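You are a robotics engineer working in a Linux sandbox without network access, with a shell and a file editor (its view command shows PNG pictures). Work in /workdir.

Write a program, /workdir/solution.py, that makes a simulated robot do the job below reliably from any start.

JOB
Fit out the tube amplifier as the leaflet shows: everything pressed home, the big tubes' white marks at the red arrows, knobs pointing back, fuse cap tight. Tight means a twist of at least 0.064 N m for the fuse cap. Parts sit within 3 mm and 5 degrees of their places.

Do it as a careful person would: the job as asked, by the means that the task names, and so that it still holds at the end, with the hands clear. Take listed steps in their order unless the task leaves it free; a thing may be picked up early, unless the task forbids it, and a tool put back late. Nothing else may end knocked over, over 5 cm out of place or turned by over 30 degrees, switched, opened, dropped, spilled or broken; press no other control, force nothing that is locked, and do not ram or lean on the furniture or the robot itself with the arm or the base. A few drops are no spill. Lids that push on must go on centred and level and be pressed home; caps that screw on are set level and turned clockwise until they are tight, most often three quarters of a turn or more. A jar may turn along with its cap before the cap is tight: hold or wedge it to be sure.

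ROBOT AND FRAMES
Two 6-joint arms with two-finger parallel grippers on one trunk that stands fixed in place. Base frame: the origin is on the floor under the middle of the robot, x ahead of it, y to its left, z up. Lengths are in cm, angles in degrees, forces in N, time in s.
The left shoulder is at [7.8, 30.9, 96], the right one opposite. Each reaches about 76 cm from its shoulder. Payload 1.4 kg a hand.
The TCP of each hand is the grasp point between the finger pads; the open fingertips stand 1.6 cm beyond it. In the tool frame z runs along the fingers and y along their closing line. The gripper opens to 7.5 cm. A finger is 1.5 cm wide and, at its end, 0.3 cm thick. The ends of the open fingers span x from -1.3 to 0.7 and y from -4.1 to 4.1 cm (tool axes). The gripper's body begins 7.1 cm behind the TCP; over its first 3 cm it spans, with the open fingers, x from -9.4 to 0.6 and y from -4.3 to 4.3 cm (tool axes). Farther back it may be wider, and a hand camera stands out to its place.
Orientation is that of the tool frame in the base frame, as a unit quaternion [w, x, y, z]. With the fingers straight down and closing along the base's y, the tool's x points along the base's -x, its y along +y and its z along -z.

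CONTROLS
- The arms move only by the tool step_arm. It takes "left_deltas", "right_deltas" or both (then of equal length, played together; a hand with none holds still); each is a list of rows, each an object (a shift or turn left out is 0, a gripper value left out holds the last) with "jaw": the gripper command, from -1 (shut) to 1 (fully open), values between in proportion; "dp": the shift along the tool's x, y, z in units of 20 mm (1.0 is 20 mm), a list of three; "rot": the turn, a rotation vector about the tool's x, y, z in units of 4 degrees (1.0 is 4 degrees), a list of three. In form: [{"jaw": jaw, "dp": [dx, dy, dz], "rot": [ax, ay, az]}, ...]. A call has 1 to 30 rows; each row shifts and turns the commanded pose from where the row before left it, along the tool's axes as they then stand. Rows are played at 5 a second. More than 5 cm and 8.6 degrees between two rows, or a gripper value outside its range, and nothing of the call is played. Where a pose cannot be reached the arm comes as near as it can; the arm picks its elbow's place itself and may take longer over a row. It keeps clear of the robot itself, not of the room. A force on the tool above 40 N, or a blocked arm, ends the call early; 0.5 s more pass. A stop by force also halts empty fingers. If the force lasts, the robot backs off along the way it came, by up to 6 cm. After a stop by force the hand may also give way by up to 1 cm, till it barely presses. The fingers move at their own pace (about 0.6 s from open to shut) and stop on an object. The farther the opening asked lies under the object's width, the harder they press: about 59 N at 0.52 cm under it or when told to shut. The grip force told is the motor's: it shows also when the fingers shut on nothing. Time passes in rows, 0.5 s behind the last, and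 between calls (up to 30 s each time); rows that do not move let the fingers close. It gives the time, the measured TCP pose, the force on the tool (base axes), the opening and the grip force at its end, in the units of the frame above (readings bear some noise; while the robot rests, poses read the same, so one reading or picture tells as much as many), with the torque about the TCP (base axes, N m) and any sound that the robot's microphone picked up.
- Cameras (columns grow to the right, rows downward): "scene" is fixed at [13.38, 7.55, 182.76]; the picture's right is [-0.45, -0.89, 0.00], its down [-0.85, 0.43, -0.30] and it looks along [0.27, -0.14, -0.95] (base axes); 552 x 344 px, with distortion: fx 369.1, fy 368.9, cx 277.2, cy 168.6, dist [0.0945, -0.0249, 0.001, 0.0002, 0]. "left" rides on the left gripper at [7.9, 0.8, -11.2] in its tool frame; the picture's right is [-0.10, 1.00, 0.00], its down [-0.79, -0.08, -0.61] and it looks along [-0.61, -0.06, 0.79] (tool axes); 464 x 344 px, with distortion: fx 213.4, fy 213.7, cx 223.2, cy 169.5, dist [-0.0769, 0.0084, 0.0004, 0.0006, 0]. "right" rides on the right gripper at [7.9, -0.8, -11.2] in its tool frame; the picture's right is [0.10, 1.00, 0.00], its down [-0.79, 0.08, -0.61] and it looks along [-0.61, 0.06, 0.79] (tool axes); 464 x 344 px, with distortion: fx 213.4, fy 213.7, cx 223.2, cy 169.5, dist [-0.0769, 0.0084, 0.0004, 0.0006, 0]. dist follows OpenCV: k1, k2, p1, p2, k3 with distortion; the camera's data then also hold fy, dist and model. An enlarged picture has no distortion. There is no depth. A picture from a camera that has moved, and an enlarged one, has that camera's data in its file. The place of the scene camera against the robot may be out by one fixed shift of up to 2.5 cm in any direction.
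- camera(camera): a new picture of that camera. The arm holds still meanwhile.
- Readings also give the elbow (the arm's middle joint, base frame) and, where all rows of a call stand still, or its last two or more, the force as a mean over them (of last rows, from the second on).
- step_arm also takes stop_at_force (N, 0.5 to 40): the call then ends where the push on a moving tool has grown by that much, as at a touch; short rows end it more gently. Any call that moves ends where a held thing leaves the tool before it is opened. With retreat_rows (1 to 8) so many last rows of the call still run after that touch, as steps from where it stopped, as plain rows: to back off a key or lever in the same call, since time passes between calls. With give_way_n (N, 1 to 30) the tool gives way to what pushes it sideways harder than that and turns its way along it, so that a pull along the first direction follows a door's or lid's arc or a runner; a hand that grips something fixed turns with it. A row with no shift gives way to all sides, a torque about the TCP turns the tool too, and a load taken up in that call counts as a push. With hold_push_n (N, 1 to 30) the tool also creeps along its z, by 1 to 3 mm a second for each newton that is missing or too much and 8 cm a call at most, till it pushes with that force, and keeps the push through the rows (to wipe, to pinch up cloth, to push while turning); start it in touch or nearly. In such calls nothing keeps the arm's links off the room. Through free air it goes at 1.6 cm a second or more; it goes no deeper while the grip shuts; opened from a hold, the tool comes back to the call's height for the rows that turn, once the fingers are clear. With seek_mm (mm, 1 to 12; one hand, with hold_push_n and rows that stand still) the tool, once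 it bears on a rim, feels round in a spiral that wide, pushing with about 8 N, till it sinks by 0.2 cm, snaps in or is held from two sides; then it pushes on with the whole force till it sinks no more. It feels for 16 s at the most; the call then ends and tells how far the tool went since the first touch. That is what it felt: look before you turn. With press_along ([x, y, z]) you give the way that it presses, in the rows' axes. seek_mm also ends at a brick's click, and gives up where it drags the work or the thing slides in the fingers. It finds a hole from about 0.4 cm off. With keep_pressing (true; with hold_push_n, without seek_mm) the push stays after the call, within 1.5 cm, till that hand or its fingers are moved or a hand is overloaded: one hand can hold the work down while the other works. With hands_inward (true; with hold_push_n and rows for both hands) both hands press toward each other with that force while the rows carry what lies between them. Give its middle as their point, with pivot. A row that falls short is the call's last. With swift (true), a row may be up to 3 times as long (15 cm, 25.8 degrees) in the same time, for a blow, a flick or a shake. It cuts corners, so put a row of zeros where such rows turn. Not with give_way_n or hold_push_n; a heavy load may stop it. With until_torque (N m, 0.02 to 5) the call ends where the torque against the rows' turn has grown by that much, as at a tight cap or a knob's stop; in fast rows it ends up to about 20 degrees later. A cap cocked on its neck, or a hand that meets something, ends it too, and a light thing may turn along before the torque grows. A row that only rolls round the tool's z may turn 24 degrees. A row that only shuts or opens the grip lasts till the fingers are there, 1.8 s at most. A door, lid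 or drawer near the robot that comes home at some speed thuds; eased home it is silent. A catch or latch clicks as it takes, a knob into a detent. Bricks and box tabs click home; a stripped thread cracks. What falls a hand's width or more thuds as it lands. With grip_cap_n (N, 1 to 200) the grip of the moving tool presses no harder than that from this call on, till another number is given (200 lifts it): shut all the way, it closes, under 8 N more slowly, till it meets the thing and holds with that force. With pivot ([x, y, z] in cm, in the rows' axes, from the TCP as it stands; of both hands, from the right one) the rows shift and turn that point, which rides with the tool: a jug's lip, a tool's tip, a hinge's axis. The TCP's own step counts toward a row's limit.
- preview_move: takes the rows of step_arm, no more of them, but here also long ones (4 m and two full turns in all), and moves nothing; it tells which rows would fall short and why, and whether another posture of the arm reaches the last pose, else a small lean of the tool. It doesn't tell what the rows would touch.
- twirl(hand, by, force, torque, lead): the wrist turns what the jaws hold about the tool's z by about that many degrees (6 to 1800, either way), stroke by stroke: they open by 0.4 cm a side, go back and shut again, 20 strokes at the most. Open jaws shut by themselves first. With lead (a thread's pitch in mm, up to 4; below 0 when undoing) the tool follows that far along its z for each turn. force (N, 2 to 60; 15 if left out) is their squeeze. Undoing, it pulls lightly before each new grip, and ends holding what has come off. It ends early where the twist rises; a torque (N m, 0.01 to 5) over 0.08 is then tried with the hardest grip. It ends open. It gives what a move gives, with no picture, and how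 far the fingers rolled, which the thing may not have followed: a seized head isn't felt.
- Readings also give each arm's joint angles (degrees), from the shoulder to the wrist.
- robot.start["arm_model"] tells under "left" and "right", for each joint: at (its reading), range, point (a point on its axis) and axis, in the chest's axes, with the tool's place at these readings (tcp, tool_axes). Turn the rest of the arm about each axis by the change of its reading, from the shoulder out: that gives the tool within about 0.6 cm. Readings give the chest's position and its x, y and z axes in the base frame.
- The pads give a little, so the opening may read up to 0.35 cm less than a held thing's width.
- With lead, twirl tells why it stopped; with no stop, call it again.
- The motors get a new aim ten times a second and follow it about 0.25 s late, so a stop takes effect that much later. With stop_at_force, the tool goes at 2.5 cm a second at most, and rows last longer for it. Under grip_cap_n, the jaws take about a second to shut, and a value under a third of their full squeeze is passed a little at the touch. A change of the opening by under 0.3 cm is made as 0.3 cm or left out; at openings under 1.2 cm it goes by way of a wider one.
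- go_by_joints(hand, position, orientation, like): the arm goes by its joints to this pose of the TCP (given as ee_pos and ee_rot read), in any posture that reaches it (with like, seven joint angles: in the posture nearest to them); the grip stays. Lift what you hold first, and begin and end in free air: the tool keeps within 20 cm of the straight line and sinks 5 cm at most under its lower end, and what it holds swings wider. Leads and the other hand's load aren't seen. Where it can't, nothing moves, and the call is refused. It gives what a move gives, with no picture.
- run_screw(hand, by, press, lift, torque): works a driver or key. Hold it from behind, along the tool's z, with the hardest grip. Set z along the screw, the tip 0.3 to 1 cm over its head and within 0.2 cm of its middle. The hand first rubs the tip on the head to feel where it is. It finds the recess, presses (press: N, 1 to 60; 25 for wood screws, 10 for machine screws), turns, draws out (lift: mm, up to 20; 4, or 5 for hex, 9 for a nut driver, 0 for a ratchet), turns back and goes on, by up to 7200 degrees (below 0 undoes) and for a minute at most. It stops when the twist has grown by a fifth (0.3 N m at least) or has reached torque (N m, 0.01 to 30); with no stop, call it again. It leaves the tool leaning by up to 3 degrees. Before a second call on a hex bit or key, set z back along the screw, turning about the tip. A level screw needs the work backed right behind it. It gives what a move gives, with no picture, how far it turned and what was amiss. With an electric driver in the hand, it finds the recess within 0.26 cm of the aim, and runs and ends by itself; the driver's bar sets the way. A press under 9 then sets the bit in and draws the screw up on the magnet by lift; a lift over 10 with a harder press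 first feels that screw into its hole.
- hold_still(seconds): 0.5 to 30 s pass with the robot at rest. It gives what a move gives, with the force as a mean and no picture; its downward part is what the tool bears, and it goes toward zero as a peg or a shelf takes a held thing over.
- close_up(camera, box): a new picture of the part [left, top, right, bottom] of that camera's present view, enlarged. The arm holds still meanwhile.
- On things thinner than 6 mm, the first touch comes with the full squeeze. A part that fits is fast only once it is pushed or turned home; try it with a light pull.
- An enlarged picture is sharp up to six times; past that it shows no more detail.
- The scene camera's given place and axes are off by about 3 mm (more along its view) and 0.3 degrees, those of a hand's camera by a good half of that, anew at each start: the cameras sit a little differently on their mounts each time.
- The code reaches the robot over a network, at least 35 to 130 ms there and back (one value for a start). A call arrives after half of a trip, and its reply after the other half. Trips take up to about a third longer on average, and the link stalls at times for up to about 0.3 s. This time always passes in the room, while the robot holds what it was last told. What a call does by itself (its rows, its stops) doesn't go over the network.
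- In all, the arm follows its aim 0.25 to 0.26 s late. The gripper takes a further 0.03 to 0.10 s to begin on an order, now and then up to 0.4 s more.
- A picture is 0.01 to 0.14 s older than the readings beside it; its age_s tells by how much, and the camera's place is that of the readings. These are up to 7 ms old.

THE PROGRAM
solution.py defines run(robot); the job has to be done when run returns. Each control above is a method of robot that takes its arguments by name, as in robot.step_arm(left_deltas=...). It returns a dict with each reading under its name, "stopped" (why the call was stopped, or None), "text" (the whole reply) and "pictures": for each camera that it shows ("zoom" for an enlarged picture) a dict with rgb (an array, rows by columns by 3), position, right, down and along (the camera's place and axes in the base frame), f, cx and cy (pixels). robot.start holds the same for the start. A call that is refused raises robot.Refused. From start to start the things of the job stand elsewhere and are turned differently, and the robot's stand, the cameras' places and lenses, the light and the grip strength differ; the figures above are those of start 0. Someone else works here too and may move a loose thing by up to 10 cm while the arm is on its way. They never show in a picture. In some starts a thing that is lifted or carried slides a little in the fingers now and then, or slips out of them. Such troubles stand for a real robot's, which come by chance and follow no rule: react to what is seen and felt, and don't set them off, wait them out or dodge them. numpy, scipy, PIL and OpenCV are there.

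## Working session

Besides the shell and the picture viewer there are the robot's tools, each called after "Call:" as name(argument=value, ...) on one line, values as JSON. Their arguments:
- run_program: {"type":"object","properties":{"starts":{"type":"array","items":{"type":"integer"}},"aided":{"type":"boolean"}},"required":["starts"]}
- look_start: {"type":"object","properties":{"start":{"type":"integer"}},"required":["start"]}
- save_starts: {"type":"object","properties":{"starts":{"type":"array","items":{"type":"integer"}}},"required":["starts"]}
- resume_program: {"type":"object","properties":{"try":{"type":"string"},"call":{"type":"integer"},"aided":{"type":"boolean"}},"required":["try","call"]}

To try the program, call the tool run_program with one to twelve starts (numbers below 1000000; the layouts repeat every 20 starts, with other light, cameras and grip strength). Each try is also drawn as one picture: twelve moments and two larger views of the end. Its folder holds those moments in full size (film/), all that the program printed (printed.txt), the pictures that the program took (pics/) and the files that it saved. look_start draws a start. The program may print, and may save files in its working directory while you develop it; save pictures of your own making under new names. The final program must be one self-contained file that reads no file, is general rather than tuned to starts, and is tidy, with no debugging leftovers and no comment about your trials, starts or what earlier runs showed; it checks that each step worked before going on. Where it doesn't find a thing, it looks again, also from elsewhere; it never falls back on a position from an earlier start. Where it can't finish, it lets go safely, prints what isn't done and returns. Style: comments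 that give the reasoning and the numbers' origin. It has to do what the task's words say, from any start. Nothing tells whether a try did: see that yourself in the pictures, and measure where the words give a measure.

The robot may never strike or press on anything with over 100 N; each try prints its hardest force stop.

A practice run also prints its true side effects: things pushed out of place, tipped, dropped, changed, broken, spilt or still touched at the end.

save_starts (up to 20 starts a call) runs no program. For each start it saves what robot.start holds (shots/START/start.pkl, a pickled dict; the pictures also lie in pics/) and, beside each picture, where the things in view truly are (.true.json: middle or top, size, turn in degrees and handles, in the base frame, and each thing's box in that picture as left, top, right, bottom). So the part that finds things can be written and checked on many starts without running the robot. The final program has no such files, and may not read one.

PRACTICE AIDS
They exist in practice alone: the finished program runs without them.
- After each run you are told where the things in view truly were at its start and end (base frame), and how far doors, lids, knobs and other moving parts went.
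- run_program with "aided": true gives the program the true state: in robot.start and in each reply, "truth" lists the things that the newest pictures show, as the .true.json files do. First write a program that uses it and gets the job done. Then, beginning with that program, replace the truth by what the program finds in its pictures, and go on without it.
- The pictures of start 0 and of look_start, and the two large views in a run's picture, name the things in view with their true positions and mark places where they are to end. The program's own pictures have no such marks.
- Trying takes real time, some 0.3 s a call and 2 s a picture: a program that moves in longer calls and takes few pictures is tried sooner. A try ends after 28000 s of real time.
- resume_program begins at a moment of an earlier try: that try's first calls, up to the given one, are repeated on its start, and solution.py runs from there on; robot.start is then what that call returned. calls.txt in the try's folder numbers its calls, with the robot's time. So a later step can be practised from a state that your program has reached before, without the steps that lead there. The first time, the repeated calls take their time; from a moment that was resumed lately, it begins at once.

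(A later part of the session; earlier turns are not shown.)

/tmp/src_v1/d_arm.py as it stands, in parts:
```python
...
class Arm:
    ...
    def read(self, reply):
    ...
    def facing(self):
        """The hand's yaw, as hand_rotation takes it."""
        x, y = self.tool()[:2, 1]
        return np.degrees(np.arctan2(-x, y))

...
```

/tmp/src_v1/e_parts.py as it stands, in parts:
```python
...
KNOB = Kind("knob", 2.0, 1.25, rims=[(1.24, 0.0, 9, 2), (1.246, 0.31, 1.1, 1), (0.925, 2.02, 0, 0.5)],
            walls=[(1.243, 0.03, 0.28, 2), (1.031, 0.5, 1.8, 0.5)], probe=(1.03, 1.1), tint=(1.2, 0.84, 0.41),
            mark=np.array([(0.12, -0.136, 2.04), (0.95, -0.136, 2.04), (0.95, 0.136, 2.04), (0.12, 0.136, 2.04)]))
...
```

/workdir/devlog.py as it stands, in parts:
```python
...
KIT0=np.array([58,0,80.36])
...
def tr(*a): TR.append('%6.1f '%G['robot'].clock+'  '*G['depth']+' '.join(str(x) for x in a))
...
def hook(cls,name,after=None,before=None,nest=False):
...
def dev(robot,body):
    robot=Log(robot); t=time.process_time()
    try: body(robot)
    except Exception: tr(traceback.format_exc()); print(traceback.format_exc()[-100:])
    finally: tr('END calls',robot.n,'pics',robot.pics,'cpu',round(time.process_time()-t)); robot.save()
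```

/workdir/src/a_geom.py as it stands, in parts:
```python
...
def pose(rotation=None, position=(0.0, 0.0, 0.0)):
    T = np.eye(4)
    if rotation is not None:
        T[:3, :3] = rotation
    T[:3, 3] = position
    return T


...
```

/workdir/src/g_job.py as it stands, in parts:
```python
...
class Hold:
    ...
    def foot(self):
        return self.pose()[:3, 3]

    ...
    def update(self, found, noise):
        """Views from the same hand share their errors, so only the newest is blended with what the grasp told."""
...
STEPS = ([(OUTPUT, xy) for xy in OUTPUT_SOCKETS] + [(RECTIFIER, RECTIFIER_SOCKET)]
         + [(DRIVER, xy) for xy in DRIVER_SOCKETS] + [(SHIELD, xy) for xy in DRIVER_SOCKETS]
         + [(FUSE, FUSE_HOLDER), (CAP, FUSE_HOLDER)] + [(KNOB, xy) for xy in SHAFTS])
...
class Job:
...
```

View /workdir/v/a.png

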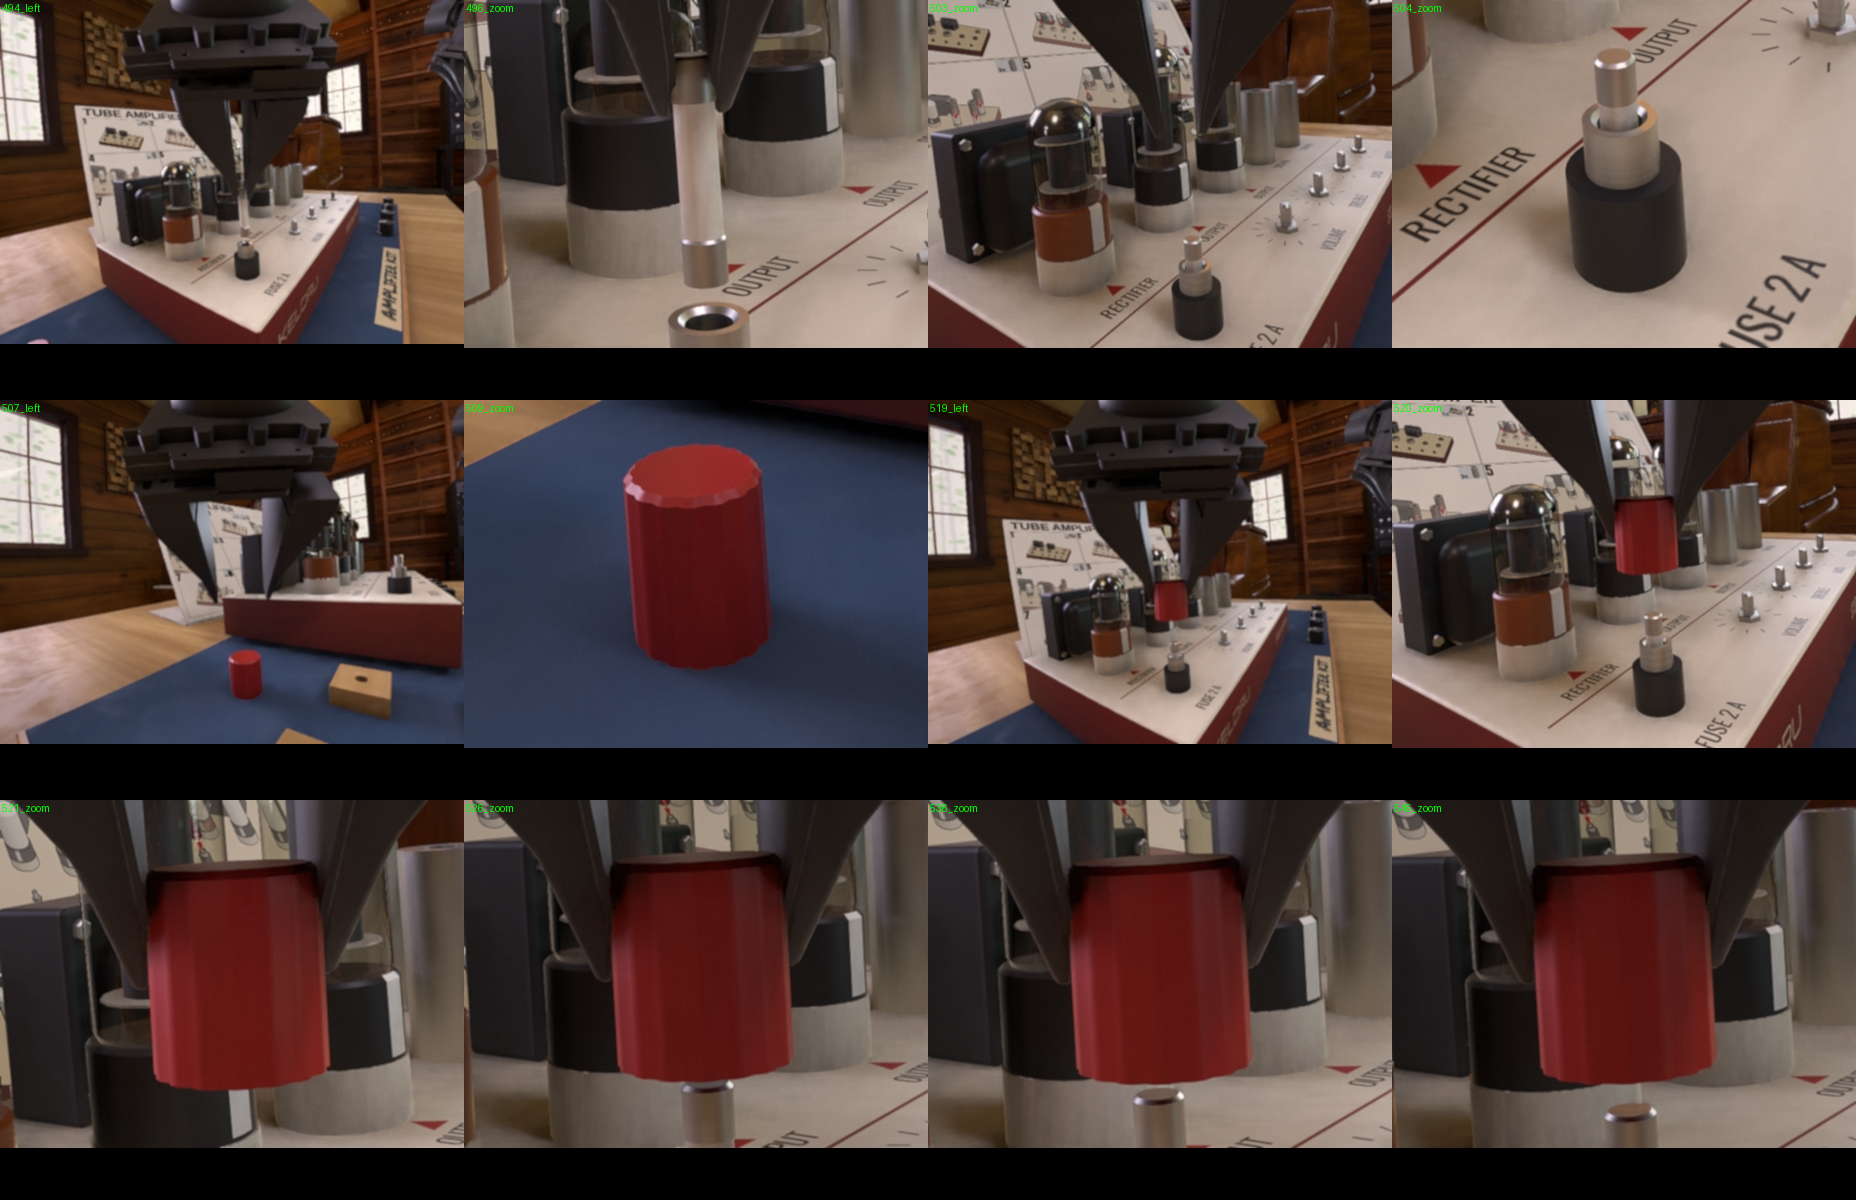

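```bash
cd /workdir && cat build.sh x1.py devlog.py tv.sh tk.py; cat src/d_arm.py
```

```text
#!/bin/bash
# build.sh exp.py : src + dev logger + experiment;  no argument: the final program
cd /workdir
cat src/[a-z]_*.py > solution.py
if [ -n "$1" ]; then cat devlog.py "$@" >> solution.py; fi
python3 -m py_compile solution.py
_run=run
def run(robot): dev(robot,_run)

import pickle,time,traceback
np.set_printoptions(linewidth=200,suppress=True,precision=2)
KIT0=np.array([58,0,80.36])
TR=[]; G={'depth':0}
def tr(*a): TR.append('%6.1f '%G['robot'].clock+'  '*G['depth']+' '.join(str(x) for x in a))
class Log:
    def __init__(s,robot):
        s.r=robot; s.start=robot.start; s.Refused=robot.Refused; s.log=[('start',{},s.strip(robot.start))]; s.n=0; s.last=robot.start; s.clock=0.; G['robot']=s; s.pics=0
    def strip(s,r):
        o={k:v for k,v in r.items()}; o['pictures']={k:dict(v) for k,v in r.get('pictures',{}).items()}
        for v in o['pictures'].values(): v['png']=cv2.imencode('.png',v.pop('rgb'))[1].tobytes()
        return o
    def __getattr__(s,n):
        def f(**k):
            r=getattr(s.r,n)(**k); s.n+=1; s.last=r; s.clock=r.get('clock',s.clock); s.log.append((n,k,s.strip(r))); s.pics+=n!='step_arm'
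            if r.get('stopped') or r.get('heard'): tr('!!',s.n,r.get('stopped'),r.get('heard'),k.get('hold_push_n',''))
            return r
        return f
    def note(s,**k): s.log.append(('note',pickle.loads(pickle.dumps(k)),{}))
    def save(s):
        pickle.dump(s.log,open('log.pkl','wb')); open('trace.txt','w').write('\n'.join(TR)+'\n')
def deg(g): return np.r_[g[:3],np.degrees(g[3:])]
TNAME={'output tube':'output tube','rectifier tube':'rectifier tube','driver tube':'driver tube','shield':'tube shield','fuse':'cartridge fuse','fuse cap':'fuse cap','knob':'pointer knob'}
def truth(kind,T):
    """estimate minus truth: foot xyz, yaw; true tilt"""
    L=G['robot'].last.get('truth'); c=apply(T,[0,0,kind.length/2]); best=None
    for t in L if isinstance(L,list) else []:
        d=c-(np.array(t['centre'])-KIT0)
        if t['name']==TNAME[kind.name] and (best is None or np.linalg.norm(d)<np.linalg.norm(best[0])): best=d,t
    if best is None: return ''
    d,t=best; y=wrap(np.degrees(np.arctan2(T[1,0],T[0,0]))-t['yaw']-(90 if kind is KNOB else 270))
    return 'err %s %s tilt %s'%(d,'yaw %.1f'%y if kind.mark is not None else 'tyaw %s'%t['yaw'],t['tilt'])
def ps(T): return '%s y%.1f t%.1f'%(T[:3,3],np.degrees(np.arctan2(T[1,0],T[0,0])),np.degrees(np.arccos(min(T[2,2],1))))
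def hook(cls,name,after=None,before=None,nest=False):
    f=getattr(cls,name) if cls else globals()[name]
    def g(*a,**k):
        if before: before(*a,**k)
        G['depth']+=nest
        try: r=f(*a,**k)
        except Trouble as e:
            if not hasattr(e,'seen'): e.seen=1; tr('TROUBLE',name,e)
            raise
        finally: G['depth']-=nest
        if after: after(r,*a,**k)
        return r
    setattr(cls,name,g) if cls else globals().__setitem__(name,g)
def _fe(r,*a,**k): G['fit']=r
hook(None,'fit_edges',_fe); hook(None,'locate_edges',_fe)
def _bl(r,*a): G.setdefault('surprise',[]).append(round(float(r[2]),1))
hook(None,'blend',_bl)
def _me(r,*a,**k): G['meas']=r; G['surprise']=[]; G['shares']=G.get('shares',[])[-1:]+[r and round(r.fit.share,2)]; G['nm']=G.get('nm',0)+1
hook(None,'measure',_me)
def fs(): return 'sh %.2f/%d'%(G['fit'].share,G['fit'].hits)
def _pre(j,arm): G['pre']=arm.tool()
def _look(r,j,arm):
    G['inn']=deg(gap(arm.tool(),G['pre'])); G['robot'].note(tag='look',camera=arm.camera(),tool=arm.tool(),opening=arm.opening,side=arm.side,posts=j.posts(),clock=G['robot'].clock)
    if r is None or np.abs(G['inn'][:3]).max()>.25 or G['fit'].share<.7: tr('look',r is not None,fs(),'inn',G['inn'])
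hook(Job,'look',_look,_pre)
def _ins(r,j,arm,part,*a,**k):
    G['robot'].note(tag='inspect',camera=arm.camera(),tool=arm.tool(),opening=arm.opening,side=arm.side,kind=part.kind.name,pose=part.pose,ok=r,posts=j.posts(part),clock=G['robot'].clock)
    tr('inspect',part.kind.name,r,fs(),G['surprise'],'M' if G['meas'] and G['meas'].marked else '-',ps(part.pose),truth(part.kind,part.pose))
hook(Job,'inspect',_ins)
def _wa(r,j):
    h=j.hold; G['robot'].note(tag='watch',camera=h.arm.camera(),tool=h.arm.tool(),opening=h.arm.opening,side=h.arm.side,kind=h.part.kind.name,pose=h.pose(),posts=j.posts(),clock=G['robot'].clock)
    tr('watch',fs(),G['shares'] if G['nm']>1 else '','SLID' if h.slid else '',G['surprise'],'M' if G['meas'] and G['meas'].marked else '-',ps(h.pose()),truth(h.part.kind,h.pose()),'| raw',G['meas'] and deg(gap(G['meas'].pose,h.pose())))
hook(Job,'watch',_wa,lambda j:G.update(nm=0))
hook(Job,'fit',before=lambda j,kind,place:(G.update(job=j,place=place),tr('=====',kind.name,place,'call',G['robot'].n)))
hook(Job,'choose',lambda r,*a:tr('choose',r and (ps(r[1].pose),r[0].side,r[2:])))
hook(Job,'sweep',lambda r,*a:tr('sweep',r))
for _n in('check','hook_on','enter','screw','recover','set_down','turn_round'): hook(Job,_n)
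hook(Job,'recover',before=lambda j:tr('RECOVER'))
hook(Arm,'grip',before=lambda a,o,f=None:G.get('job') and o>3.3 and o<3.4 and tr('M',a.moment,'F',a.force,a.opening,truth(CAP,a.tool()@pose(None,(0,0,2)))))
hook(Job,'survey_from',before=lambda j,arm,l:tr('survey',arm.side,l))
hook(Job,'take',lambda r,j,arm,*a:tr('taken',arm.opening,'inside',j.hold.inside[:3,3]))
def _ft(tag):
    def f(r,arm,*a,**k):
        h=G.get('job') and G['job'].hold
        if h: tr(tag,h.foot()-[*G['place'],0],'F',arm.force)
    return f
hook(Arm,'land',_ft('land')); hook(Arm,'aim',_ft(' aim'))
hook(Job,'press',lambda r,j:tr('pressed','snap' in j.hold.arm.sounds,'slip',j.hold.arm.calibration.x[-3:]*[1,1,57]))
def _ls(arm,way,gain):
    d=arm.commanded_angles()-arm.q-way*FRICTION
    if (np.abs(d)>FRICTION+np.radians(1.2)).any(): tr('RESYNC',np.degrees(d))
hook(Job,'bar',lambda r,*a:tr('bar %.1f'%r)); hook(Arm,'recall',before=_ls); hook(Arm,'bear_down',_ft('bore'))
def dev(robot,body):
    robot=Log(robot); t=time.process_time()
    try: body(robot)
    except Exception: tr(traceback.format_exc()); print(traceback.format_exc()[-100:])
    finally: tr('END calls',robot.n,'pics',robot.pics,'cpu',round(time.process_time()-t)); robot.save()
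#!/bin/bash
# tv.sh run from to : trace between clock times
grep -E '^ *[0-9]+\.[0-9] ' /workdir/runs/$1/trace.txt | awk -v a=$2 -v b=$3 '$1>=a && $1<=b' | sed 's/stopped in row [0-9]* (.* hand): //; s/; the commanded pose is now the measured one//; s/ | raw.*//; s/  */ /g' | cut -c1-${W:-150}
import pickle,sys,numpy as np
run,name,a,b=sys.argv[1],sys.argv[2],float(sys.argv[3]),float(sys.argv[4]); side=sys.argv[5] if len(sys.argv)>5 else 'right'
L=pickle.load(open(f'runs/{run}/log.pkl','rb'))
for n,k,r in L:
    if 'clock' in r and a<=r['clock']<=b and side+'_ee_pos' in r:
        p=np.array(r[side+'_ee_pos']); T=sorted([t for t in r.get('truth') or [] if name in t['name']],key=lambda t:np.linalg.norm(t['centre']-p))
        print(r['clock'],n[:5],p,r[side+'_gripper_width'],r[side+'_gripper_force'],T and (T[0]['centre'],T[0]['yaw'],T[0]['tilt']))


# ------------------------------------------------------------------ the arm

FULL_OPENING = 7.5
# One finger in the tool frame, as x, thickness outward from its inner face, z (measured in side views).
FINGER = np.array([(0.7, 0, 1.6), (-0.4, 0, 1.6), (0.7, 0.35, 1.6), (-0.4, 0.35, 1.6), (0.7, 0, -6.0), (0.7, 3.2, -6.0),
                   (-6.5, 0, -3.8), (-6.5, 2.6, -3.8), (-9.3, 0, -6.0), (-9.3, 3.2, -6.0)])
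# Per joint, from the shoulder out: how far friction leaves it behind its command (measured on slow moves).
FRICTION = np.radians([0.2, 0.8, 0.3, 0.15, 0.25, 0.2])
SHAKE = np.radians([0.3, 0.9, 0.45, 0.45, 0.45, 0.4])            # a swing of one row that just stirs each joint
STIFFNESS = np.array([80.0, 80.0, 80.0, 10.0, 10.0, 10.0])       # N m a radian, from torque against lag in a push
# Boxes for twofold enlargements that are clear of the gripper.
MIDDLE, CORNERS = [116, 40, 348, 212], [[0, 0, 232, 172], [232, 0, 464, 172]]


class Trouble(Exception):
    """A step didn't go as meant; the job looks again and carries on from what it then finds."""


def hand_rotation(yaw, tilt):
    """Closing line level; yaw (degrees) is where the hand faces, tilt how far the fingers rise toward there."""
    return turn_z(yaw) @ turn([0, -np.radians(tilt), 0]) @ np.diag([-1.0, 1.0, -1.0])


class Chain:
    """The arm's six joints, from robot.start["arm_model"]."""

    def __init__(self, model, chest):
        self.joints = [i for i, (low, high) in enumerate(model["range"]) if high > low]
        self.rest = np.radians(model["at"])[self.joints]
        self.limits = np.radians(model["range"])[self.joints]
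        self.points = apply(chest, model["point"])[self.joints]
        self.axes = unit(np.array(model["axis"])[self.joints] @ chest[:3, :3].T)
        self.tool = chest @ pose(Rotation.from_matrix(np.array(model["tool_axes"]).T).as_matrix(), model["tcp"])

    def walk(self, q):
        """The tool's pose, and each joint's point and axis."""
        T, points, axes = np.eye(4), np.empty((6, 3)), np.empty((6, 3))
        for i in range(6):
            points[i], axes[i] = apply(T, self.points[i]), T[:3, :3] @ self.axes[i]
            R = turn(self.axes[i] * (q[i] - self.rest[i]))
            T = T @ pose(R, self.points[i] - R @ self.points[i])
        return T @ self.tool, points, axes

    def pose(self, q):
        return self.walk(q)[0]

    def jacobian(self, q):
        T, points, axes = self.walk(q)
        return np.vstack([np.cross(axes, T[:3, 3] - points).T, axes.T])

    def solve(self, T, q):
        """Joint angles near q that reach T, or None."""
        scale = np.array([1, 1, 1, 20, 20, 20.0])
        for _ in range(40):
            miss = gap(T, self.pose(q)) * scale
            if np.linalg.norm(miss) < 1e-3:
                return q
            J = self.jacobian(q) * scale[:, None]
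            step = np.linalg.solve(J.T @ J + 0.05 * np.eye(6), J.T @ miss)
            q = np.clip(q + step * min(1, 0.35 / np.abs(step).max()), *self.limits.T)
        return None

    def room(self, q):
        """Degrees left to the nearest joint limit."""
        return np.degrees(np.minimum(q - self.limits[:, 0], self.limits[:, 1] - q).min())

    def leverage(self, q):
        """Gravity's lever on each joint, about 1 for a level forearm; the masses are rough guesses."""
        T, points, axes = self.walk(q)
        hand = 0.6 * points[5] + 0.4 * T[:3, 3]
        masses = np.array([hand, 0.25 * points[2] + 0.35 * points[3] + 0.4 * hand, 0.45 * points[3] + 0.55 * hand,
                           hand, hand, hand])
        return (axes * np.cross(masses - points, -UP)).sum(1) / 30


class Calibration:
    """A Kalman filter from the motors' angles to where hand and camera truly are against the kit.

    The links stand off their motors by a fixed angle, a sag under gravity and the gears' play; what these do
    not explain is slack, which is forgotten as the joint travels. Every look at the kit updates all of it, and
    also how far the mat has slipped under the chassis (x, y and turn), as the presses make the chassis creep.
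    """
    OFFSET, SAG, PLAY, SLACK, KIT, MOUNT, SLIP = (slice(6 * i, 6 * i + 6) for i in range(7))
    SLACK_SIZE = np.radians([0.15, 0.12, 0.12, 0.12, 0.1, 0.1])

    def __init__(self, chain, mount):
        self.chain, self.mount = chain, mount
        self.kit = np.eye(4)        # until the kit is placed, poses are in the base frame
        self.x = np.zeros(39)
        self.x[self.SAG] = np.radians([0, 0.4, 0.8, 0.8, 0, 0])
        self.x[self.PLAY] = np.radians([0.15, 0, 0, 0, 0.08, 0.07])
        self.P = np.diag(np.r_[np.radians([1.0, 2.2, 2.2, 2.2, 1.5, 1.5]), np.radians([0.01, 0.8, 1.0, 1.0, 1.0, 0.1]),
                               np.radians([0.07, 0.05, 0.07, 0.04, 0.04, 0.03]), self.SLACK_SIZE,
                               np.zeros(6), 0.15, 0.15, 0.15, np.radians([0.2] * 3), 0.02, 0.02, np.radians(0.02)] ** 2)

    def place(self, kit, across, up, twist):
        """Takes the kit to stand level at this pose, with spreads of cm sideways and upward and of degrees of turn."""
        self.kit = pose(turn_z(yaw_of(kit)), kit[:3, 3])
        self.P[self.KIT, self.KIT] = spreads(across, up, 0.03, twist)

    def play(self):
        return self.x[self.PLAY]

    def links(self, q, way, x):
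        return q + x[self.OFFSET] + x[self.SAG] * self.chain.leverage(q) - x[self.PLAY] * way + x[self.SLACK]

    def tool(self, q, way, x=None):
        x = self.x if x is None else x
        return inverse(moved(self.kit, x[self.KIT])) @ self.chain.pose(self.links(q, way, x))

    def camera_mount(self, x=None):
        return moved(self.mount, (self.x if x is None else x)[self.MOUNT])

    def camera(self, q, way, x=None):
        return self.tool(q, way, x) @ self.camera_mount(x)

    def motors(self, tool, way, q):
        """Motor angles near q that put the tool at this pose in the kit's frame, or None."""
        links = self.chain.solve(moved(self.kit, self.x[self.KIT]) @ tool, q)
        if links is None:
            return None
        q = links
        for _ in range(3):
            q = q + links - self.links(q, way, self.x)
        return q

    def travelled(self, angles):
        keep = np.ones_like(self.x)
        keep[self.SLACK] = np.exp(-np.abs(angles) / 0.25 - 0.05)
        self.x *= keep
        self.P *= np.outer(keep, keep)
        self.P[self.SLACK, self.SLACK] += np.diag((1 - keep[self.SLACK] ** 2) * self.SLACK_SIZE ** 2)

    def nudged(self):
        """Allows for the chassis having crept by some tenths of a millimetre, while the mat stayed."""
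        creep = np.zeros((len(self.x), 3))
        creep[self.KIT][:2, :2], creep[self.KIT][5, 2], creep[self.SLIP] = self.kit[:2, :2], 1, -np.eye(3)
        self.P += creep @ np.diag([0.04, 0.03, np.radians(0.05)]) ** 2 @ creep.T

    def expect(self, q, way):
        """The camera's expected pose; how that and the slip depend on the state, and their covariance."""
        camera, units = self.camera(q, way), np.eye(len(self.x))
        H = np.stack([gap(self.camera(q, way, self.x + 1e-5 * e), camera) / 1e-5 for e in units], 1)
        H = np.vstack([H, units[self.SLIP]])
        return camera, H, H @ self.P @ H.T

    def learn(self, H, step, information):
        """Takes in a fit that had this filter's covariance as its prior."""
        S = H @ self.P @ H.T
        gain = self.P @ H.T @ np.linalg.inv(S)
        self.x += gain @ step
        self.P -= gain @ (S - np.linalg.inv(information)) @ gain.T
        self.P = (self.P + self.P.T) / 2


class Arm:
    """One arm with its camera. Poses are the true ones, in the kit's frame, unless they are called commands."""

    def __init__(self, robot, side):
        self.robot, self.side = robot, side
        self.outward = 1 if side == "left" else -1
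        start = robot.start
        chest = pose(np.array(start["chest axes"], float).T, start["chest position"])
        self.chain = Chain(start["arm_model"][side], chest)
< truncated lines 276-284 >
    def read(self, reply):
        self.reply = reply
        w, x, y, z = reply[self.side + "_ee_rot"]
        self.reading = pose(Rotation.from_quat([x, y, z, w]).as_matrix(), reply[self.side + "_ee_pos"])
        self.opening = reply[self.side + "_gripper_width"]
        self.force = np.array(reply[self.side + "_wrist_force"])
        self.moment = np.array(reply[self.side + "_moment"])
        # Angles (to 0.045 degrees) and pose (to 0.02 cm and 0.07 degrees) are rounded apart, so both count.
        told = np.radians(reply[self.side + "_joint angles"])[self.chain.joints]
        scale = np.radians(0.045) / np.r_[[0.02] * 3, np.radians([0.07] * 3)]
        J = self.chain.jacobian(told) * scale[:, None]
        q = told + np.linalg.solve(J.T @ J + np.eye(6), J.T @ (gap(self.reading, self.chain.pose(told)) * scale))
        self.way = np.clip(self.way + (q - self.q) / np.radians(0.15), -1, 1)
        if self.calibration:
            self.calibration.travelled(q - self.q)
        self.q = q

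    def tool(self):
        return self.calibration.tool(self.q, self.way)

    def camera(self):
        return self.calibration.camera(self.q, self.way)

    def facing(self):
        """The hand's yaw, as hand_rotation takes it."""
        x, y = self.tool()[:2, 1]
        return np.degrees(np.arctan2(-x, y))

    def motors(self, tool, way=None, near=None):
        q = self.calibration.motors(tool, self.way if way is None else way, self.q if near is None else near)
        if q is None:
            raise Trouble("a pose is out of reach")
        return q

    def ease(self, tool):
        """How freely the arm stands at a pose: degrees to the nearest joint limit (stretched counts as one), or -1."""
        q = self.calibration.motors(tool, np.zeros(6), self.chain.rest)
        return -1.0 if q is None else self.chain.room(q)

    # -- moving

    def send(self, commands, opening=None, **options):
        """Plays commanded poses, a row to each; gives why the robot stopped early, or None."""
        poses, last = [], self.command
        for T in commands:
            step = gap(T, last)
            count = int(max(np.linalg.norm(step[:3]) / 4.9, np.degrees(np.linalg.norm(step[3:])) / 8.5)) + 1
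            poses += [moved(last, step * (i + 1) / count) for i in range(count)]
            last = T
        for first in range(0, len(poses), 30):
            rows, last = [], self.command
            for T in poses[first:first + 30]:
                step = inverse(last) @ T
                rows.append({"dp": (step[:3, 3] / 2).tolist(),
                             "rot": (np.degrees(turn_vector(step[:3, :3])) / 4).tolist()})
                last = T
            if opening is not None:
                rows[0]["jaw"] = float(np.clip(2 * opening / FULL_OPENING - 1, -1, 1))
            self.read(self.robot.step_arm(**{self.side + "_deltas": rows}, **options))
            self.command = last
            self.sounds += str(self.reply.get("heard", ""))
            fell_short = any("out of reach" in key for key in self.reply)
            if self.reply["stopped"] or fell_short:
                self.command = self.reading         # the robot has given up the command
            if self.opening < self.holding / 2:
                self.holding = 0.0
                raise Trouble("the part has slipped out of the fingers")
            if self.reply["stopped"] or fell_short:
                return self.reply["stopped"] or "out of reach"
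        return None

    def move(self, commands, opening=None):
        """Plays commands through free air, where any stop means trouble."""
        stopped = self.send(commands, opening)
        if stopped:
            raise Trouble(f"a move was stopped ({stopped})")

    def commanded_angles(self):
        q = self.chain.solve(self.command, self.q)
        return self.q if q is None else q

    def ramp(self, q0, q1, pace):
        """Commands along the joints' straight way, easing in and out; pace is the mean cm to a row."""
        marks = [self.chain.pose(q0 + (q1 - q0) * t) for t in np.linspace(0, 1, 7)]
        steps = np.array([gap(a, b) for a, b in zip(marks, marks[1:])])
        length, angle = np.linalg.norm(steps[:, :3], axis=1).max() * 6, np.linalg.norm(steps[:, 3:], axis=1).max() * 6
        count = int(np.ceil(max(length / pace, np.degrees(angle) / 5.3, 1)))      # peak 1.57 times the mean, under 8.6
        return [self.chain.pose(q0 + (q1 - q0) * (1 - np.cos(np.pi * i / count)) / 2) for i in range(1, count + 1)]

    def recall(self, way, gain):
        """The robot never tells its command, and that wanders. At rest in free air it lies just the friction ahead
        of joints that last turned these ways; a small difference from that is noise in part, a large one is not."""
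        believed = self.commanded_angles()
        difference = self.q + way * FRICTION - believed
        lost = (np.abs(difference) > FRICTION + np.radians(1.2)).any()
        self.command = self.chain.pose(believed + (1 if lost else gain) * difference)

    def travel(self, tools, pace=3.0, opening=None):
        """A free move by the joints' straight way from pose to pose; good to about half a centimetre."""
        commands, command, q = [], self.commanded_angles(), self.q
        for tool in tools:
            before, q = q, self.motors(tool, near=q)
            way = np.clip((q - before) / np.radians(0.5), -1, 1)
            commands += self.ramp(command, q + way * FRICTION, pace)
            command = q + way * FRICTION
        self.move(commands + commands[-1:], opening)
        self.recall(way, 0.4)

    def follow(self, path, count):
        """Commands along path(0...1), easing in and out, with the friction made up for from the first row on."""
        commands, q = [], self.q
        way, ahead = np.zeros(6), self.commanded_angles() - self.q
        for i in range(1, count + 1):
            before, q = q, self.motors(path((1 - np.cos(np.pi * i / count)) / 2), near=q)
            way = np.clip(way + (q - before) / np.radians(0.15), -1, 1)
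            ahead = ahead + np.abs(way) * (np.sign(way) * FRICTION - ahead)
            play = self.calibration.play() * np.abs(way) * (np.sign(way) - self.way)
            commands.append(self.chain.pose(q + ahead + play))
        return commands + commands[-1:]

    def line(self, tool, pace=1.0, degrees=5.0):
        start = self.tool()
        step = gap(tool, start)
        count = int(max(np.linalg.norm(step[:3]) / pace, np.degrees(np.linalg.norm(step[3:])) / degrees)) + 2
        return self.follow(lambda t: moved(start, step * t), count)

    def glide(self, tool, pace=1.0):
        self.move(self.line(tool, pace))

    def rise(self, height, pace=0.7):
        """Lifts the hand straight up, by less where that would take a joint to its limit."""
        for step in np.arange(height, 0.4, -0.5):
            if self.ease(lifted(self.tool(), step)) > 4:
                self.glide(lifted(self.tool(), step), pace)
                return self.recall(self.way, 0.3)

    def grip(self, opening, force=None):
        """Opens or shuts the fingers; under a limit to their force they take a second longer."""
        self.holding = 0.0
        self.send([self.command] * (7 if force else 2), opening, grip_cap_n=force or 200)

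    def shake(self, aims, strengths):
        """Commands that swing about these joint angles, one way and the other in turn."""
        signs = self.random.choice([-1, 1], 6)
        return [self.chain.pose(aim + signs * SHAKE * strength * (-1) ** i)
                for i, (aim, strength) in enumerate(zip(aims, strengths))]

    def settle(self, tool, gain=0.6, rows=12):
        """Comes to rest at a pose nearby, to about 0.6 mm: a dying shake works the joints free of their friction."""
        q = self.motors(tool, np.zeros(6))
        self.move(self.shake([q] * (rows + 1), np.r_[np.linspace(1.9, 0.5, rows), 0]))
        self.way = np.zeros(6)
        self.recall(self.way, gain)

    def land(self, tool, point, drop=0.2, beyond=0.5):
        """Sets one of the tool's points down where it is at this pose, to about 1 mm.

        The arm settles just above; then the shoulder alone lowers it, while friction holds the other joints.
        """
        J = self.chain.jacobian(self.q)[:, 1]
        sweep = self.calibration.kit[:3, :3].T @ (J[:3] + np.cross(J[3:], self.reading[:3, :3] @ point))
        q = self.motors(pose(None, drop * sweep / sweep[2]) @ tool, np.zeros(6))
        down = -np.eye(6)[1] * np.sign(sweep[2]) * (FRICTION[1] + (drop + beyond) / abs(sweep[2]))
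        aims = [q] * 13 + [q + down * t for t in (0.5, 0.75, 1)]
        self.move(self.shake(aims, np.r_[np.linspace(1.9, 0.5, 12), np.zeros(4)]))
        self.way = np.eye(6)[1] * np.sign(down)

    def strain(self, force, point):
        """What to add to the joints' commands for the tool to push with a force (kit's axes) at one of its points.

        The joints are springs of unlike strength, so a plain shift of the command would also push sideways.
        """
        force = self.calibration.kit[:3, :3] @ force
        lever = self.reading[:3, :3] @ point
        bend = self.chain.jacobian(self.q).T @ np.r_[force / 100, np.cross(lever, force) / 100] / STIFFNESS
        return bend * min(1, 0.125 / np.abs(bend).max())       # with friction on top, the robot calls 0.17 blocked

    def aim(self, angles, rows=3):
        """Takes the command to these joint angles evenly."""
        start = self.commanded_angles()
        return self.send([self.chain.pose(start + (angles - start) * min(i / rows, 1)) for i in range(1, rows + 2)])

    def relax(self):
        """Takes the load off: the command comes back to where the joints stand."""
        self.aim(self.q, 4)

    def bear_down(self, forces):
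        """Pushes harder than plain rows may, with one force after another until a snap is heard; then lets up.

        The robot's command creeps down by an amount that it doesn't tell; about 6 N to a centimetre, by the
        force that is left. The way back is therefore no part of the command as it is known here.
        """
        for force in forces:
            stopped = self.send([self.command] * 8, hold_push_n=force, press_along=(-self.tool()[2, :3]).tolist())
            if stopped or "snap" in self.sounds:
                break
        self.relax()
        for _ in range(5):
            if abs(self.force[2]) < 2.5:
                break
            known = self.command
            self.send([lifted(known, np.clip(self.force[2] / 7, -1, 2))] * 3)
            self.command = known

    # -- looking

    def covered(self, seen):
        """Which points, in the camera's frame, lie behind the gripper in the picture."""
        xy = seen[:, :2] / np.maximum(seen[:, 2:], 0.5)
        covered = xy[:, 1] > 0.3                      # the gripper's body
        for side in (-1, 1):
            finger = (FINGER + [0, self.opening / 2, 0]) * [1, side, 1]
            corners = apply(inverse(self.calibration.camera_mount()), finger)
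            hull = cv2.convexHull(np.float32(corners[:, :2] / corners[:, 2:]), clockwise=False)[:, 0]
            along = unit(np.roll(hull, -1, 0) - hull)
            offset = xy[:, None] - hull
            covered |= (along[:, 0] * offset[..., 1] - along[:, 1] * offset[..., 0] > -0.02).all(1)
        return covered

    def picture(self, box=None):
        if box is None:
            return Shot(self.robot.camera(camera=self.side)["pictures"][self.side])
        return Shot(self.robot.close_up(camera=self.side, box=[int(round(v)) for v in box])["pictures"]["zoom"])

    def pictures(self):
        """The whole view and its middle, taken at rest: after a long move the soft arm may still be sinking."""
        for _ in range(3):
            shots = [self.picture(), self.picture(MIDDLE)]
            expected = self.reading @ self.calibration.mount
            if all(np.linalg.norm((shot.told - expected)[:3, 3]) < 0.22 for shot in shots):      # 0.1 cm is usual
                break
            self.send([self.command] * 2)
        return shots

    def close_up(self, points, least=78):
        """An enlarged picture that holds these points; 78 px of the view is the sixfold limit of sharpness."""
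        seen = apply(inverse(self.camera()), points)
        pixels = seen[:, :2] / np.maximum(seen[:, 2:], 1) * self.lens[0] + self.lens[1]
        low, high = pixels.min(0), pixels.max(0)
        half = self.size * min(1, max(((high - low + 8) / self.size).max(), least / self.size[0])) / 2
        middle = np.clip((low + high) / 2, half, self.size - half)
        return self.picture([*(middle - half), *(middle + half)])

    def mirrored(self, place, yaw, tilt):
        """A pose that is given for the left hand, for this one."""
        return pose(hand_rotation(yaw * self.outward, tilt), np.multiply(place, (1, self.outward, 1)))

    def find_kit(self):
        """Finds the kit with the hand's own camera, from about the height that the hands start at."""
        for place, yaw in (((36, 28, 104), -25), ((41, 17, 104), -10), ((30, 17, 102), -15), ((34, 42, 101), -35)):
            self.travel([self.mirrored(place, yaw, 30)], opening=FULL_OPENING)
            shots = self.pictures()
            found = find_kit(shots[0], 3, self.covered)
            if found is not None:
                self.calibration.place(self.camera() @ inverse(found), 2.0, 2.0, 3)
                camera, H, covariance = self.calibration.expect(self.q, self.way)
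                guess, model = np.r_[gap(found, camera), 0, 0, 0], kit_model(camera, [], self.covered)
                fit = fit_edges(shots, model, guess, np.zeros(9), np.linalg.inv(covariance), (5, 3))
                return self.calibration.learn(H, fit.x, fit.information)
        raise Trouble("the amplifier isn't to be seen")

    def locate(self, shots, posts, landmarks):
        """Finds the camera against the kit in these pictures, and learns from it. False if the kit wasn't found."""
        camera, H, covariance = self.calibration.expect(self.q, self.way)
        model = kit_model(camera, posts, self.covered, self.calibration.x[Calibration.SLIP], landmarks)
        precision, zero = np.linalg.inv(covariance), np.zeros(9)
        unsure = np.sqrt(covariance.diagonal()[3:6].max()) > np.radians(0.7)
        fit = None
        if not unsure:
            rough = fit_edges(shots[:1], model, zero, zero, precision, (6, 4))
            fit = fit_edges(shots, model, rough.x, zero, precision, (5, 3))
        if unsure or fit.share < 0.7:
            wide = locate_edges(shots, model, zero, covariance * (1 if unsure else 9), 45)
            wide = fit_edges(shots, model, wide.x, zero, precision, (3,))
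            fit = wide if unsure or wide.share > fit.share else fit
        if fit.hits < 25 or fit.share < (0.5 if fit.hits > 60 else 0.8):
            return False
        self.calibration.learn(H, fit.x, fit.information)
        return True
```

```bash
cd /workdir && python3 - <<'E'
import glob,re
for f in sorted(glob.glob('runs/0[23]*/trace.txt')):
    L=open(f).read().split('\n')
    on=False; n=0; out=[]
    for l in L:
        if '===== fuse cap' in l: on=True
        elif '=====' in l: on=False
        if on:
            if 'watch' in l: n+=1; last=l
            if ' aim' in l: out.append(re.sub(r'\s+',' ',l.split('aim')[1].split('F')[0]))
            if 'choose' in l: ch=l.split('choose')[1][-40:]
    if n: print(f[5:-10],n-1,ch,' '.join(out[:4]))
E
```

```text
023_start16 1 0, 35, np.float64(-0.2605684170862646)))  [-0.1 0.03 1.98]   [ 0.11 -0.06 1.83] 
023_start17 1 , 50, np.float64(0.060852898595061114)))  [-0.09 0.1 1.89]   [ 0.12 -0.01 1.75] 
023_start18 5 0, 35, np.float64(0.49921077077349557)))  [-0.01 0.11 2.21]   [-0.04 0.15 2.1 ]   [0.1 0.06 2.31]   [-0.08 0.16 2.15] 
024_start1 1 , 35, np.float64(0.010083999222076093)))  [-0.07 -0.01 1.96]   [ 0.01 -0.02 1.81] 
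024_start18 1 50, 35, np.float64(-0.398922622549852)))  [-0.02 0.07 2.07]   [ 0.02 -0.08 1.8 ] 
024_start19 1 35, np.float64(-0.0028178640710002814)))  [-0.18 0.08 1.92]   [0.07 0.01 1.79] 
024_start7 1  35, np.float64(0.0009457528147766941)))  [-0.05 0.02 2.03]   [ 0.06 -0.01 1.82] 
025_start20 4 0, 50, np.float64(0.01635134411673023)))  [0.3 0.11 2.26]   [0.22 0.16 2.3 ]   [0.33 0.11 2.27]   [-0.12 0.11 1.82] 
025_start22 2 35, np.float64(2.5741864492194816e-05)))  [-0.01 0.16 2.4 ]   [-0.1 0.28 1.92]   [-0.01 0.03 1.82] 
025_start23 1  35, np.float64(0.0015066885331462803)))  [-0.04 0.18 1.87]   [ 0.03 -0. 1.73] 
025_start24 2 50, 50, np.float64(0.1188409515524325)))  [0.18 0.01 2.29]   [0.07 0.02 1.97]   [ 0.17 -0.06 1.73] 
025_start25 2 0, 50, np.float64(0.06271610853286577)))  [0.07 0.05 2.31]   [-0.14 0.13 1.9 ]   [0.03 0.01 1.71] 
031_start114 1 0, 35, np.float64(0.01056788519795076)))  [-0.18 0.24 2.03]   [-0.02 0.11 1.82] 
031_start132 1 0, 35, np.float64(0.03012889709677219)))  [-0.03 0.23 1.94]   [-0.01 0.12 1.79] 
031_start145 1 0, 35, np.float64(-0.5173547248698782)))  [-0.11 0.08 1.86]   [ 0.06 -0.01 1.79] 
031_start26 1  35, np.float64(-0.018688230630387652)))  [-0.01 0.05 2. ]   [ 0.04 -0. 1.81] 
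031_start28 1  35, np.float64(-0.013561564495410643)))  [-0.22 -0.09 1.95]   [ 0.01 -0.04 1.87] 
031_start32 1  35, np.float64(-0.022076067192809367)))  [-0.11 0.18 1.94]   [0. 0.01 1.79] 
031_start36 4 , 35, np.float64(-0.04131670813923827)))  [0.02 0.12 2.12]   [-0.01 0.02 2.18]   [0.1 0.02 2.27]   [-0.11 -0.04 2.03] 
031_start37 1 , 35, np.float64(0.004641177739558557)))  [0.03 0.12 1.91]   [ 0.15 -0.06 1.8 ] 
031_start38 1 , 50, np.float64(0.025157752608085584)))  [-0.1 0.13 1.79]   [0.08 0.01 1.73] 
032_start132 1 , 35, np.float64(0.024994037710994368)))  [0. 0.13 1.93]   [0.04 0.01 1.78] 
032_start28 1 0, 35, np.float64(-0.0059693162078987)))  [-0.11 -0.03 2.02]   [-0.06 -0.02 1.8 ] 
032_start32 2 , 35, np.float64(-0.02351007108878706)))  [-0.08 0.21 1.9 ]   [-0.08 0.15 1.99]   [ 1.71 -0.47 2.82]   [ 2.57 -0.86 4.54] 
032_start39 1 , 50, np.float64(-0.00638307618800325)))  [-0.02 0.12 1.84]   [0.06 0.03 1.75] 
032_start40 1 , 35, np.float64(-0.01868994476027044)))  [-0.1 -0.22 1.9 ]   [ 0.39 -0.11 1.95] 
032_start41 1 0, 35, np.float64(-0.8604205562486638)))  [-0.13 0.17 1.97]   [-0.11 0.14 1.94] 
032_start42 2  35, np.float64(-0.005209528740292779)))  [0.02 0.15 2.15]   [0.05 0.15 2.07]   [ 0.02 -0.01 1.76] 
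032_start43 1 0, 35, np.float64(0.04670878166691128)))  [0.07 0.06 1.87]   [ 0.29 -0.24 1.89] 
032_start44 1 , 35, np.float64(0.020181373114379033)))  [-0.18 -0.07 1.94]   [-0.05 -0.08 1.77] 
033_start45 4 , 35, np.float64(-0.22838673980060034)))  [-0.23 0.31 3.42]   [ 8.55 10.98 -4.89]   [-0.19 0.01 1.94]   [-0.01 -0.02 1.77] 
033_start47 4 20, 35, np.float64(0.2779291881811447)))  [0.03 0.18 3.59]   [ 8.78 10.93 -4.91]   [-0.18 0.13 2. ]   [0.03 0.07 1.82] 
034_start118 4  35, np.float64(-0.060720358352157916)))  [-0.08 0.01 3.54]   [ 8.67 10.81 -4.96]   [0.01 0.08 2.09]   [ 0.07 -0.12 1.79] 
034_start32 2  35, np.float64(-0.004683267874739993)))  [0. 0.1 2.13]   [-0.02 0.14 1.95]   [0.02 0.08 1.78] 
034_start48 7 50, 50, np.float64(0.3456093375832468)))  [-0.19 0.04 3.48]   [ 8.65 10.81 -4.98]   [0.17 0.14 2.28]   [-0.09 0.06 2.15] 
034_start49 4 , 35, np.float64(-0.22365837586377574)))  [0.06 0.25 3.55]   [ 8.6 10.97 -4.87]   [-0.16 -0.1 2.07]   [-0.07 -0.04 2. ] 
```

```bash
cd /workdir && for d in runs/035_start2*; do echo -n "$d: "; python3 - $d <<'E'
import sys
L=[l.split() for l in open(sys.argv[1]+'/calls.txt')]
t=[float(l[1]) for l in L]; n=[l[3][0] for l in L]
# shake of 13 rows = ~3.2 s followed by relax ~1.6
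c=0
for i in range(3,len(L)-2):
    if n[i-2]=='c' and n[i-1]=='s' and n[i]=='s' and 3.1<=t[i]-t[i-1]<=3.45 and 2.0<=t[i-1]-t[i-2]<=2.8 and n[i+1]=='s' and 1.4<=t[i+1]-t[i]<=1.8 and n[i+2]=='s': c+=1; print(t[i],end=' ') if c<10 else 0
print('n',c)
E
done
```

```text
runs/035_start200: 725.1 n 1
runs/035_start201: 671.4 685.0 712.0 725.4 738.7 751.9 774.1 787.5 801.1 n 40
runs/035_start202: 730.3 n 1
runs/035_start203: 754.1 n 1
runs/035_start204: 686.1 n 1
runs/035_start205: 753.4 n 1
runs/035_start206: 673.0 n 1
runs/035_start207: 751.5 764.6 n 2
runs/035_start208: 679.5 n 1
runs/035_start209: 686.3 699.6 712.5 725.6 n 4
```

```bash
cd /workdir
cat > x9.py <<'E'
def _snd(r,arm,*a,**k):
    h=G.get('job') and G['job'].hold
    if h and G.get('hooking'):
        L=[t for t in G['robot'].last.get('truth') or [] if t['name']=='fuse cap']
        tr('  send',len(a[0]),h.foot()-[*G['place'],0],'lean',np.degrees(h.pose()[:2,2]),'F',arm.force,L and (np.array(L[0]['centre'])-KIT0-[*G['place'],0],L[0]['tilt']))
hook(Arm,'send',_snd)
def _hk(j,*a):
    G['hooking']=G.get('hooking',0)+1; tr('facing',j.hold.arm.facing())
    if G['hooking']>2: raise RuntimeError('enough')
hook(Job,'hook_on',before=_hk)
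hook(Job,'screw',before=lambda j:G.update(hooking=0))
STEPS_ALL=STEPS
_fit=Job.fit
def _f(j,kind,place):
    if kind is KNOB: raise RuntimeError('done')
    return _fit(j,kind,place)
Job.fit=_f
_run=run
def run(robot): dev(robot,_run)
E
./build.sh x9.py && OMP_NUM_THREADS=1 timeout 550 python3 mock.py | tail -5
```

```text
File "solution.py", line 1915, in attempt
  File "solution.py", line 2051, in _f
RuntimeError: done

mock time 91.02297401428223
```

Call:
run_program(starts=[201,209], aided=true)

```text
start 201: the program ran to its end; ended at 921 s after 602 calls; force stops 0; side effects: none; picture: runs/036_start201/film.png
truly, at the start (base frame, cm): rectifier tube middle [53.0, 30.0, 79.6], turned -55.0 degrees; output tube middle [45.5, 22.5, 80.7], turned -140.0 degrees; output tube middle [45.5, 30.0, 80.7], turned -70.0 degrees; driver tube middle [59.5, -21.5, 78.6], turned -90.0 degrees; driver tube middle [59.5, -26.7, 78.6], turned -90.0 degrees; driver tube middle [59.5, -31.9, 78.6], turned -90.0 degrees; tube shield middle [52.0, -21.1, 78.4], turned -90.0 degrees; tube shield middle [52.0, -26.7, 78.4], turned -90.0 degrees; tube shield middle [52.0, -32.3, 78.4], turned -90.0 degrees; fuse cap middle [60.0, 24.0, 76.6], turned -90.0 degrees; pointer knob middle [43.7, -12.8, 76.4], turned -65.0 degrees; pointer knob middle [43.7, -18.6, 76.4], turned -130.0 degrees; pointer knob middle [43.7, -24.4, 76.4], turned -25.0 degrees; pointer knob middle [43.7, -30.2, 76.4], turned -105.0 degrees; amplifier kit board middle [55.0, 0.0, 75.7], turned -90.0 degrees; amplifier chassis middle [58.0, 0.0, 81.2], turned -90.0 degrees
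truly, at the end (base frame, cm): rectifier tube middle [58.1, 13.0, 84.5], turned -89.0 degrees; output tube middle [58.1, 6.5, 85.6], turned -90.0 degrees; output tube middle [58.1, 0.0, 85.6], turned -90.0 degrees; tube shield middle [58.1, -12.5, 83.4], turned -90.0 degrees; tube shield middle [58.1, -6.5, 83.4], turned -90.0 degrees; tube shield middle [64.1, -12.5, 83.4], turned -90.0 degrees; fuse cap middle [51.5, 13.0, 83.0], turned -93.0 degrees; pointer knob middle [43.8, -12.8, 76.4], turned -65.0 degrees; pointer knob middle [43.8, -18.6, 76.4], turned -130.0 degrees; pointer knob middle [43.8, -24.4, 76.4], turned -25.0 degrees; pointer knob middle [43.8, -30.2, 76.4], turned -105.0 degrees; amplifier chassis middle [58.1, 0.0, 81.2], turned -90.0 degrees; amplifier kit board middle [55.1, 0.0, 75.7], turned -90.0 degrees; amplifier leaflet middle [84.7, -9.5, 87.8], turned -102.0 degrees; yellow band t-shirt middle [71.2, 50.8, 78.0], its own corners (two of the hem, then the upper outer ends) [[75.4, 53.4, 74.6], [71.5, 49.7, 74.6], [59.9, 53.5, 74.6], [68.2, 54.4, 74.6]], the middle of its top edge [68.0, 52.9, 80.3], 16% lying open
KNOB: raise RuntimeError('done')
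                     ^^^^^^^^^^^^^^^^^^^^^^^^^^
RuntimeError: done

start 209: the program ran to its end; ended at 511 s after 784 calls; force stops 0; side effects: none; picture: runs/036_start209/film.png
truly, at the start (base frame, cm): rectifier tube middle [53.0, 30.0, 79.6], turned -55.0 degrees; output tube middle [45.5, 22.5, 80.7], turned -140.0 degrees; output tube middle [45.5, 30.0, 80.7], turned -70.0 degrees; driver tube middle [59.5, -21.5, 78.6], turned -90.0 degrees; driver tube middle [59.5, -26.7, 78.6], turned -90.0 degrees; driver tube middle [59.5, -31.9, 78.6], turned -90.0 degrees; tube shield middle [52.0, -21.1, 78.4], turned -90.0 degrees; tube shield middle [52.0, -26.7, 78.4], turned -90.0 degrees; tube shield middle [52.0, -32.3, 78.4], turned -90.0 degrees; fuse cap middle [60.0, 24.0, 76.6], turned -90.0 degrees; pointer knob middle [43.7, -12.8, 76.4], turned -65.0 degrees; pointer knob middle [43.7, -18.6, 76.4], turned -130.0 degrees; pointer knob middle [43.7, -24.4, 76.4], turned -25.0 degrees
truly, at the end (base frame, cm): cartridge fuse middle [53.5, 21.5, 77.0], turned -90.0 degrees; rectifier tube middle [53.0, 30.0, 79.6], turned -55.0 degrees; output tube middle [58.0, 0.0, 85.6], turned -90.0 degrees; output tube middle [40.3, 29.6, 77.6], turned -92.0 degrees; driver tube middle [59.5, -21.5, 78.6], turned -90.0 degrees; driver tube middle [59.5, -26.7, 78.6], turned -90.0 degrees; driver tube middle [59.5, -31.9, 78.6], turned -90.0 degrees; tube shield middle [52.0, -21.1, 78.4], turned -90.0 degrees; tube shield middle [52.0, -26.7, 78.4], turned -90.0 degrees; tube shield middle [52.0, -32.3, 78.4], turned -90.0 degrees; fuse cap middle [60.0, 24.0, 76.6], turned -90.0 degrees; pointer knob middle [43.7, -12.8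, 76.4], turned -65.0 degrees; pointer knob middle [43.7, -18.6, 76.4], turned -130.0 degrees; pointer knob middle [43.7, -24.4, 76.4], turned -25.0 degrees; pointer knob middle [43.7, -30.2, 76.4], turned -105.0 degrees
Stopped: no output tube could be taken to its place. Not fitted: output tube, rectifier tube, driver tube, driver tube, driver tube, shield, shield, shield, fuse, fuse cap, knob, knob, knob, knob.
```

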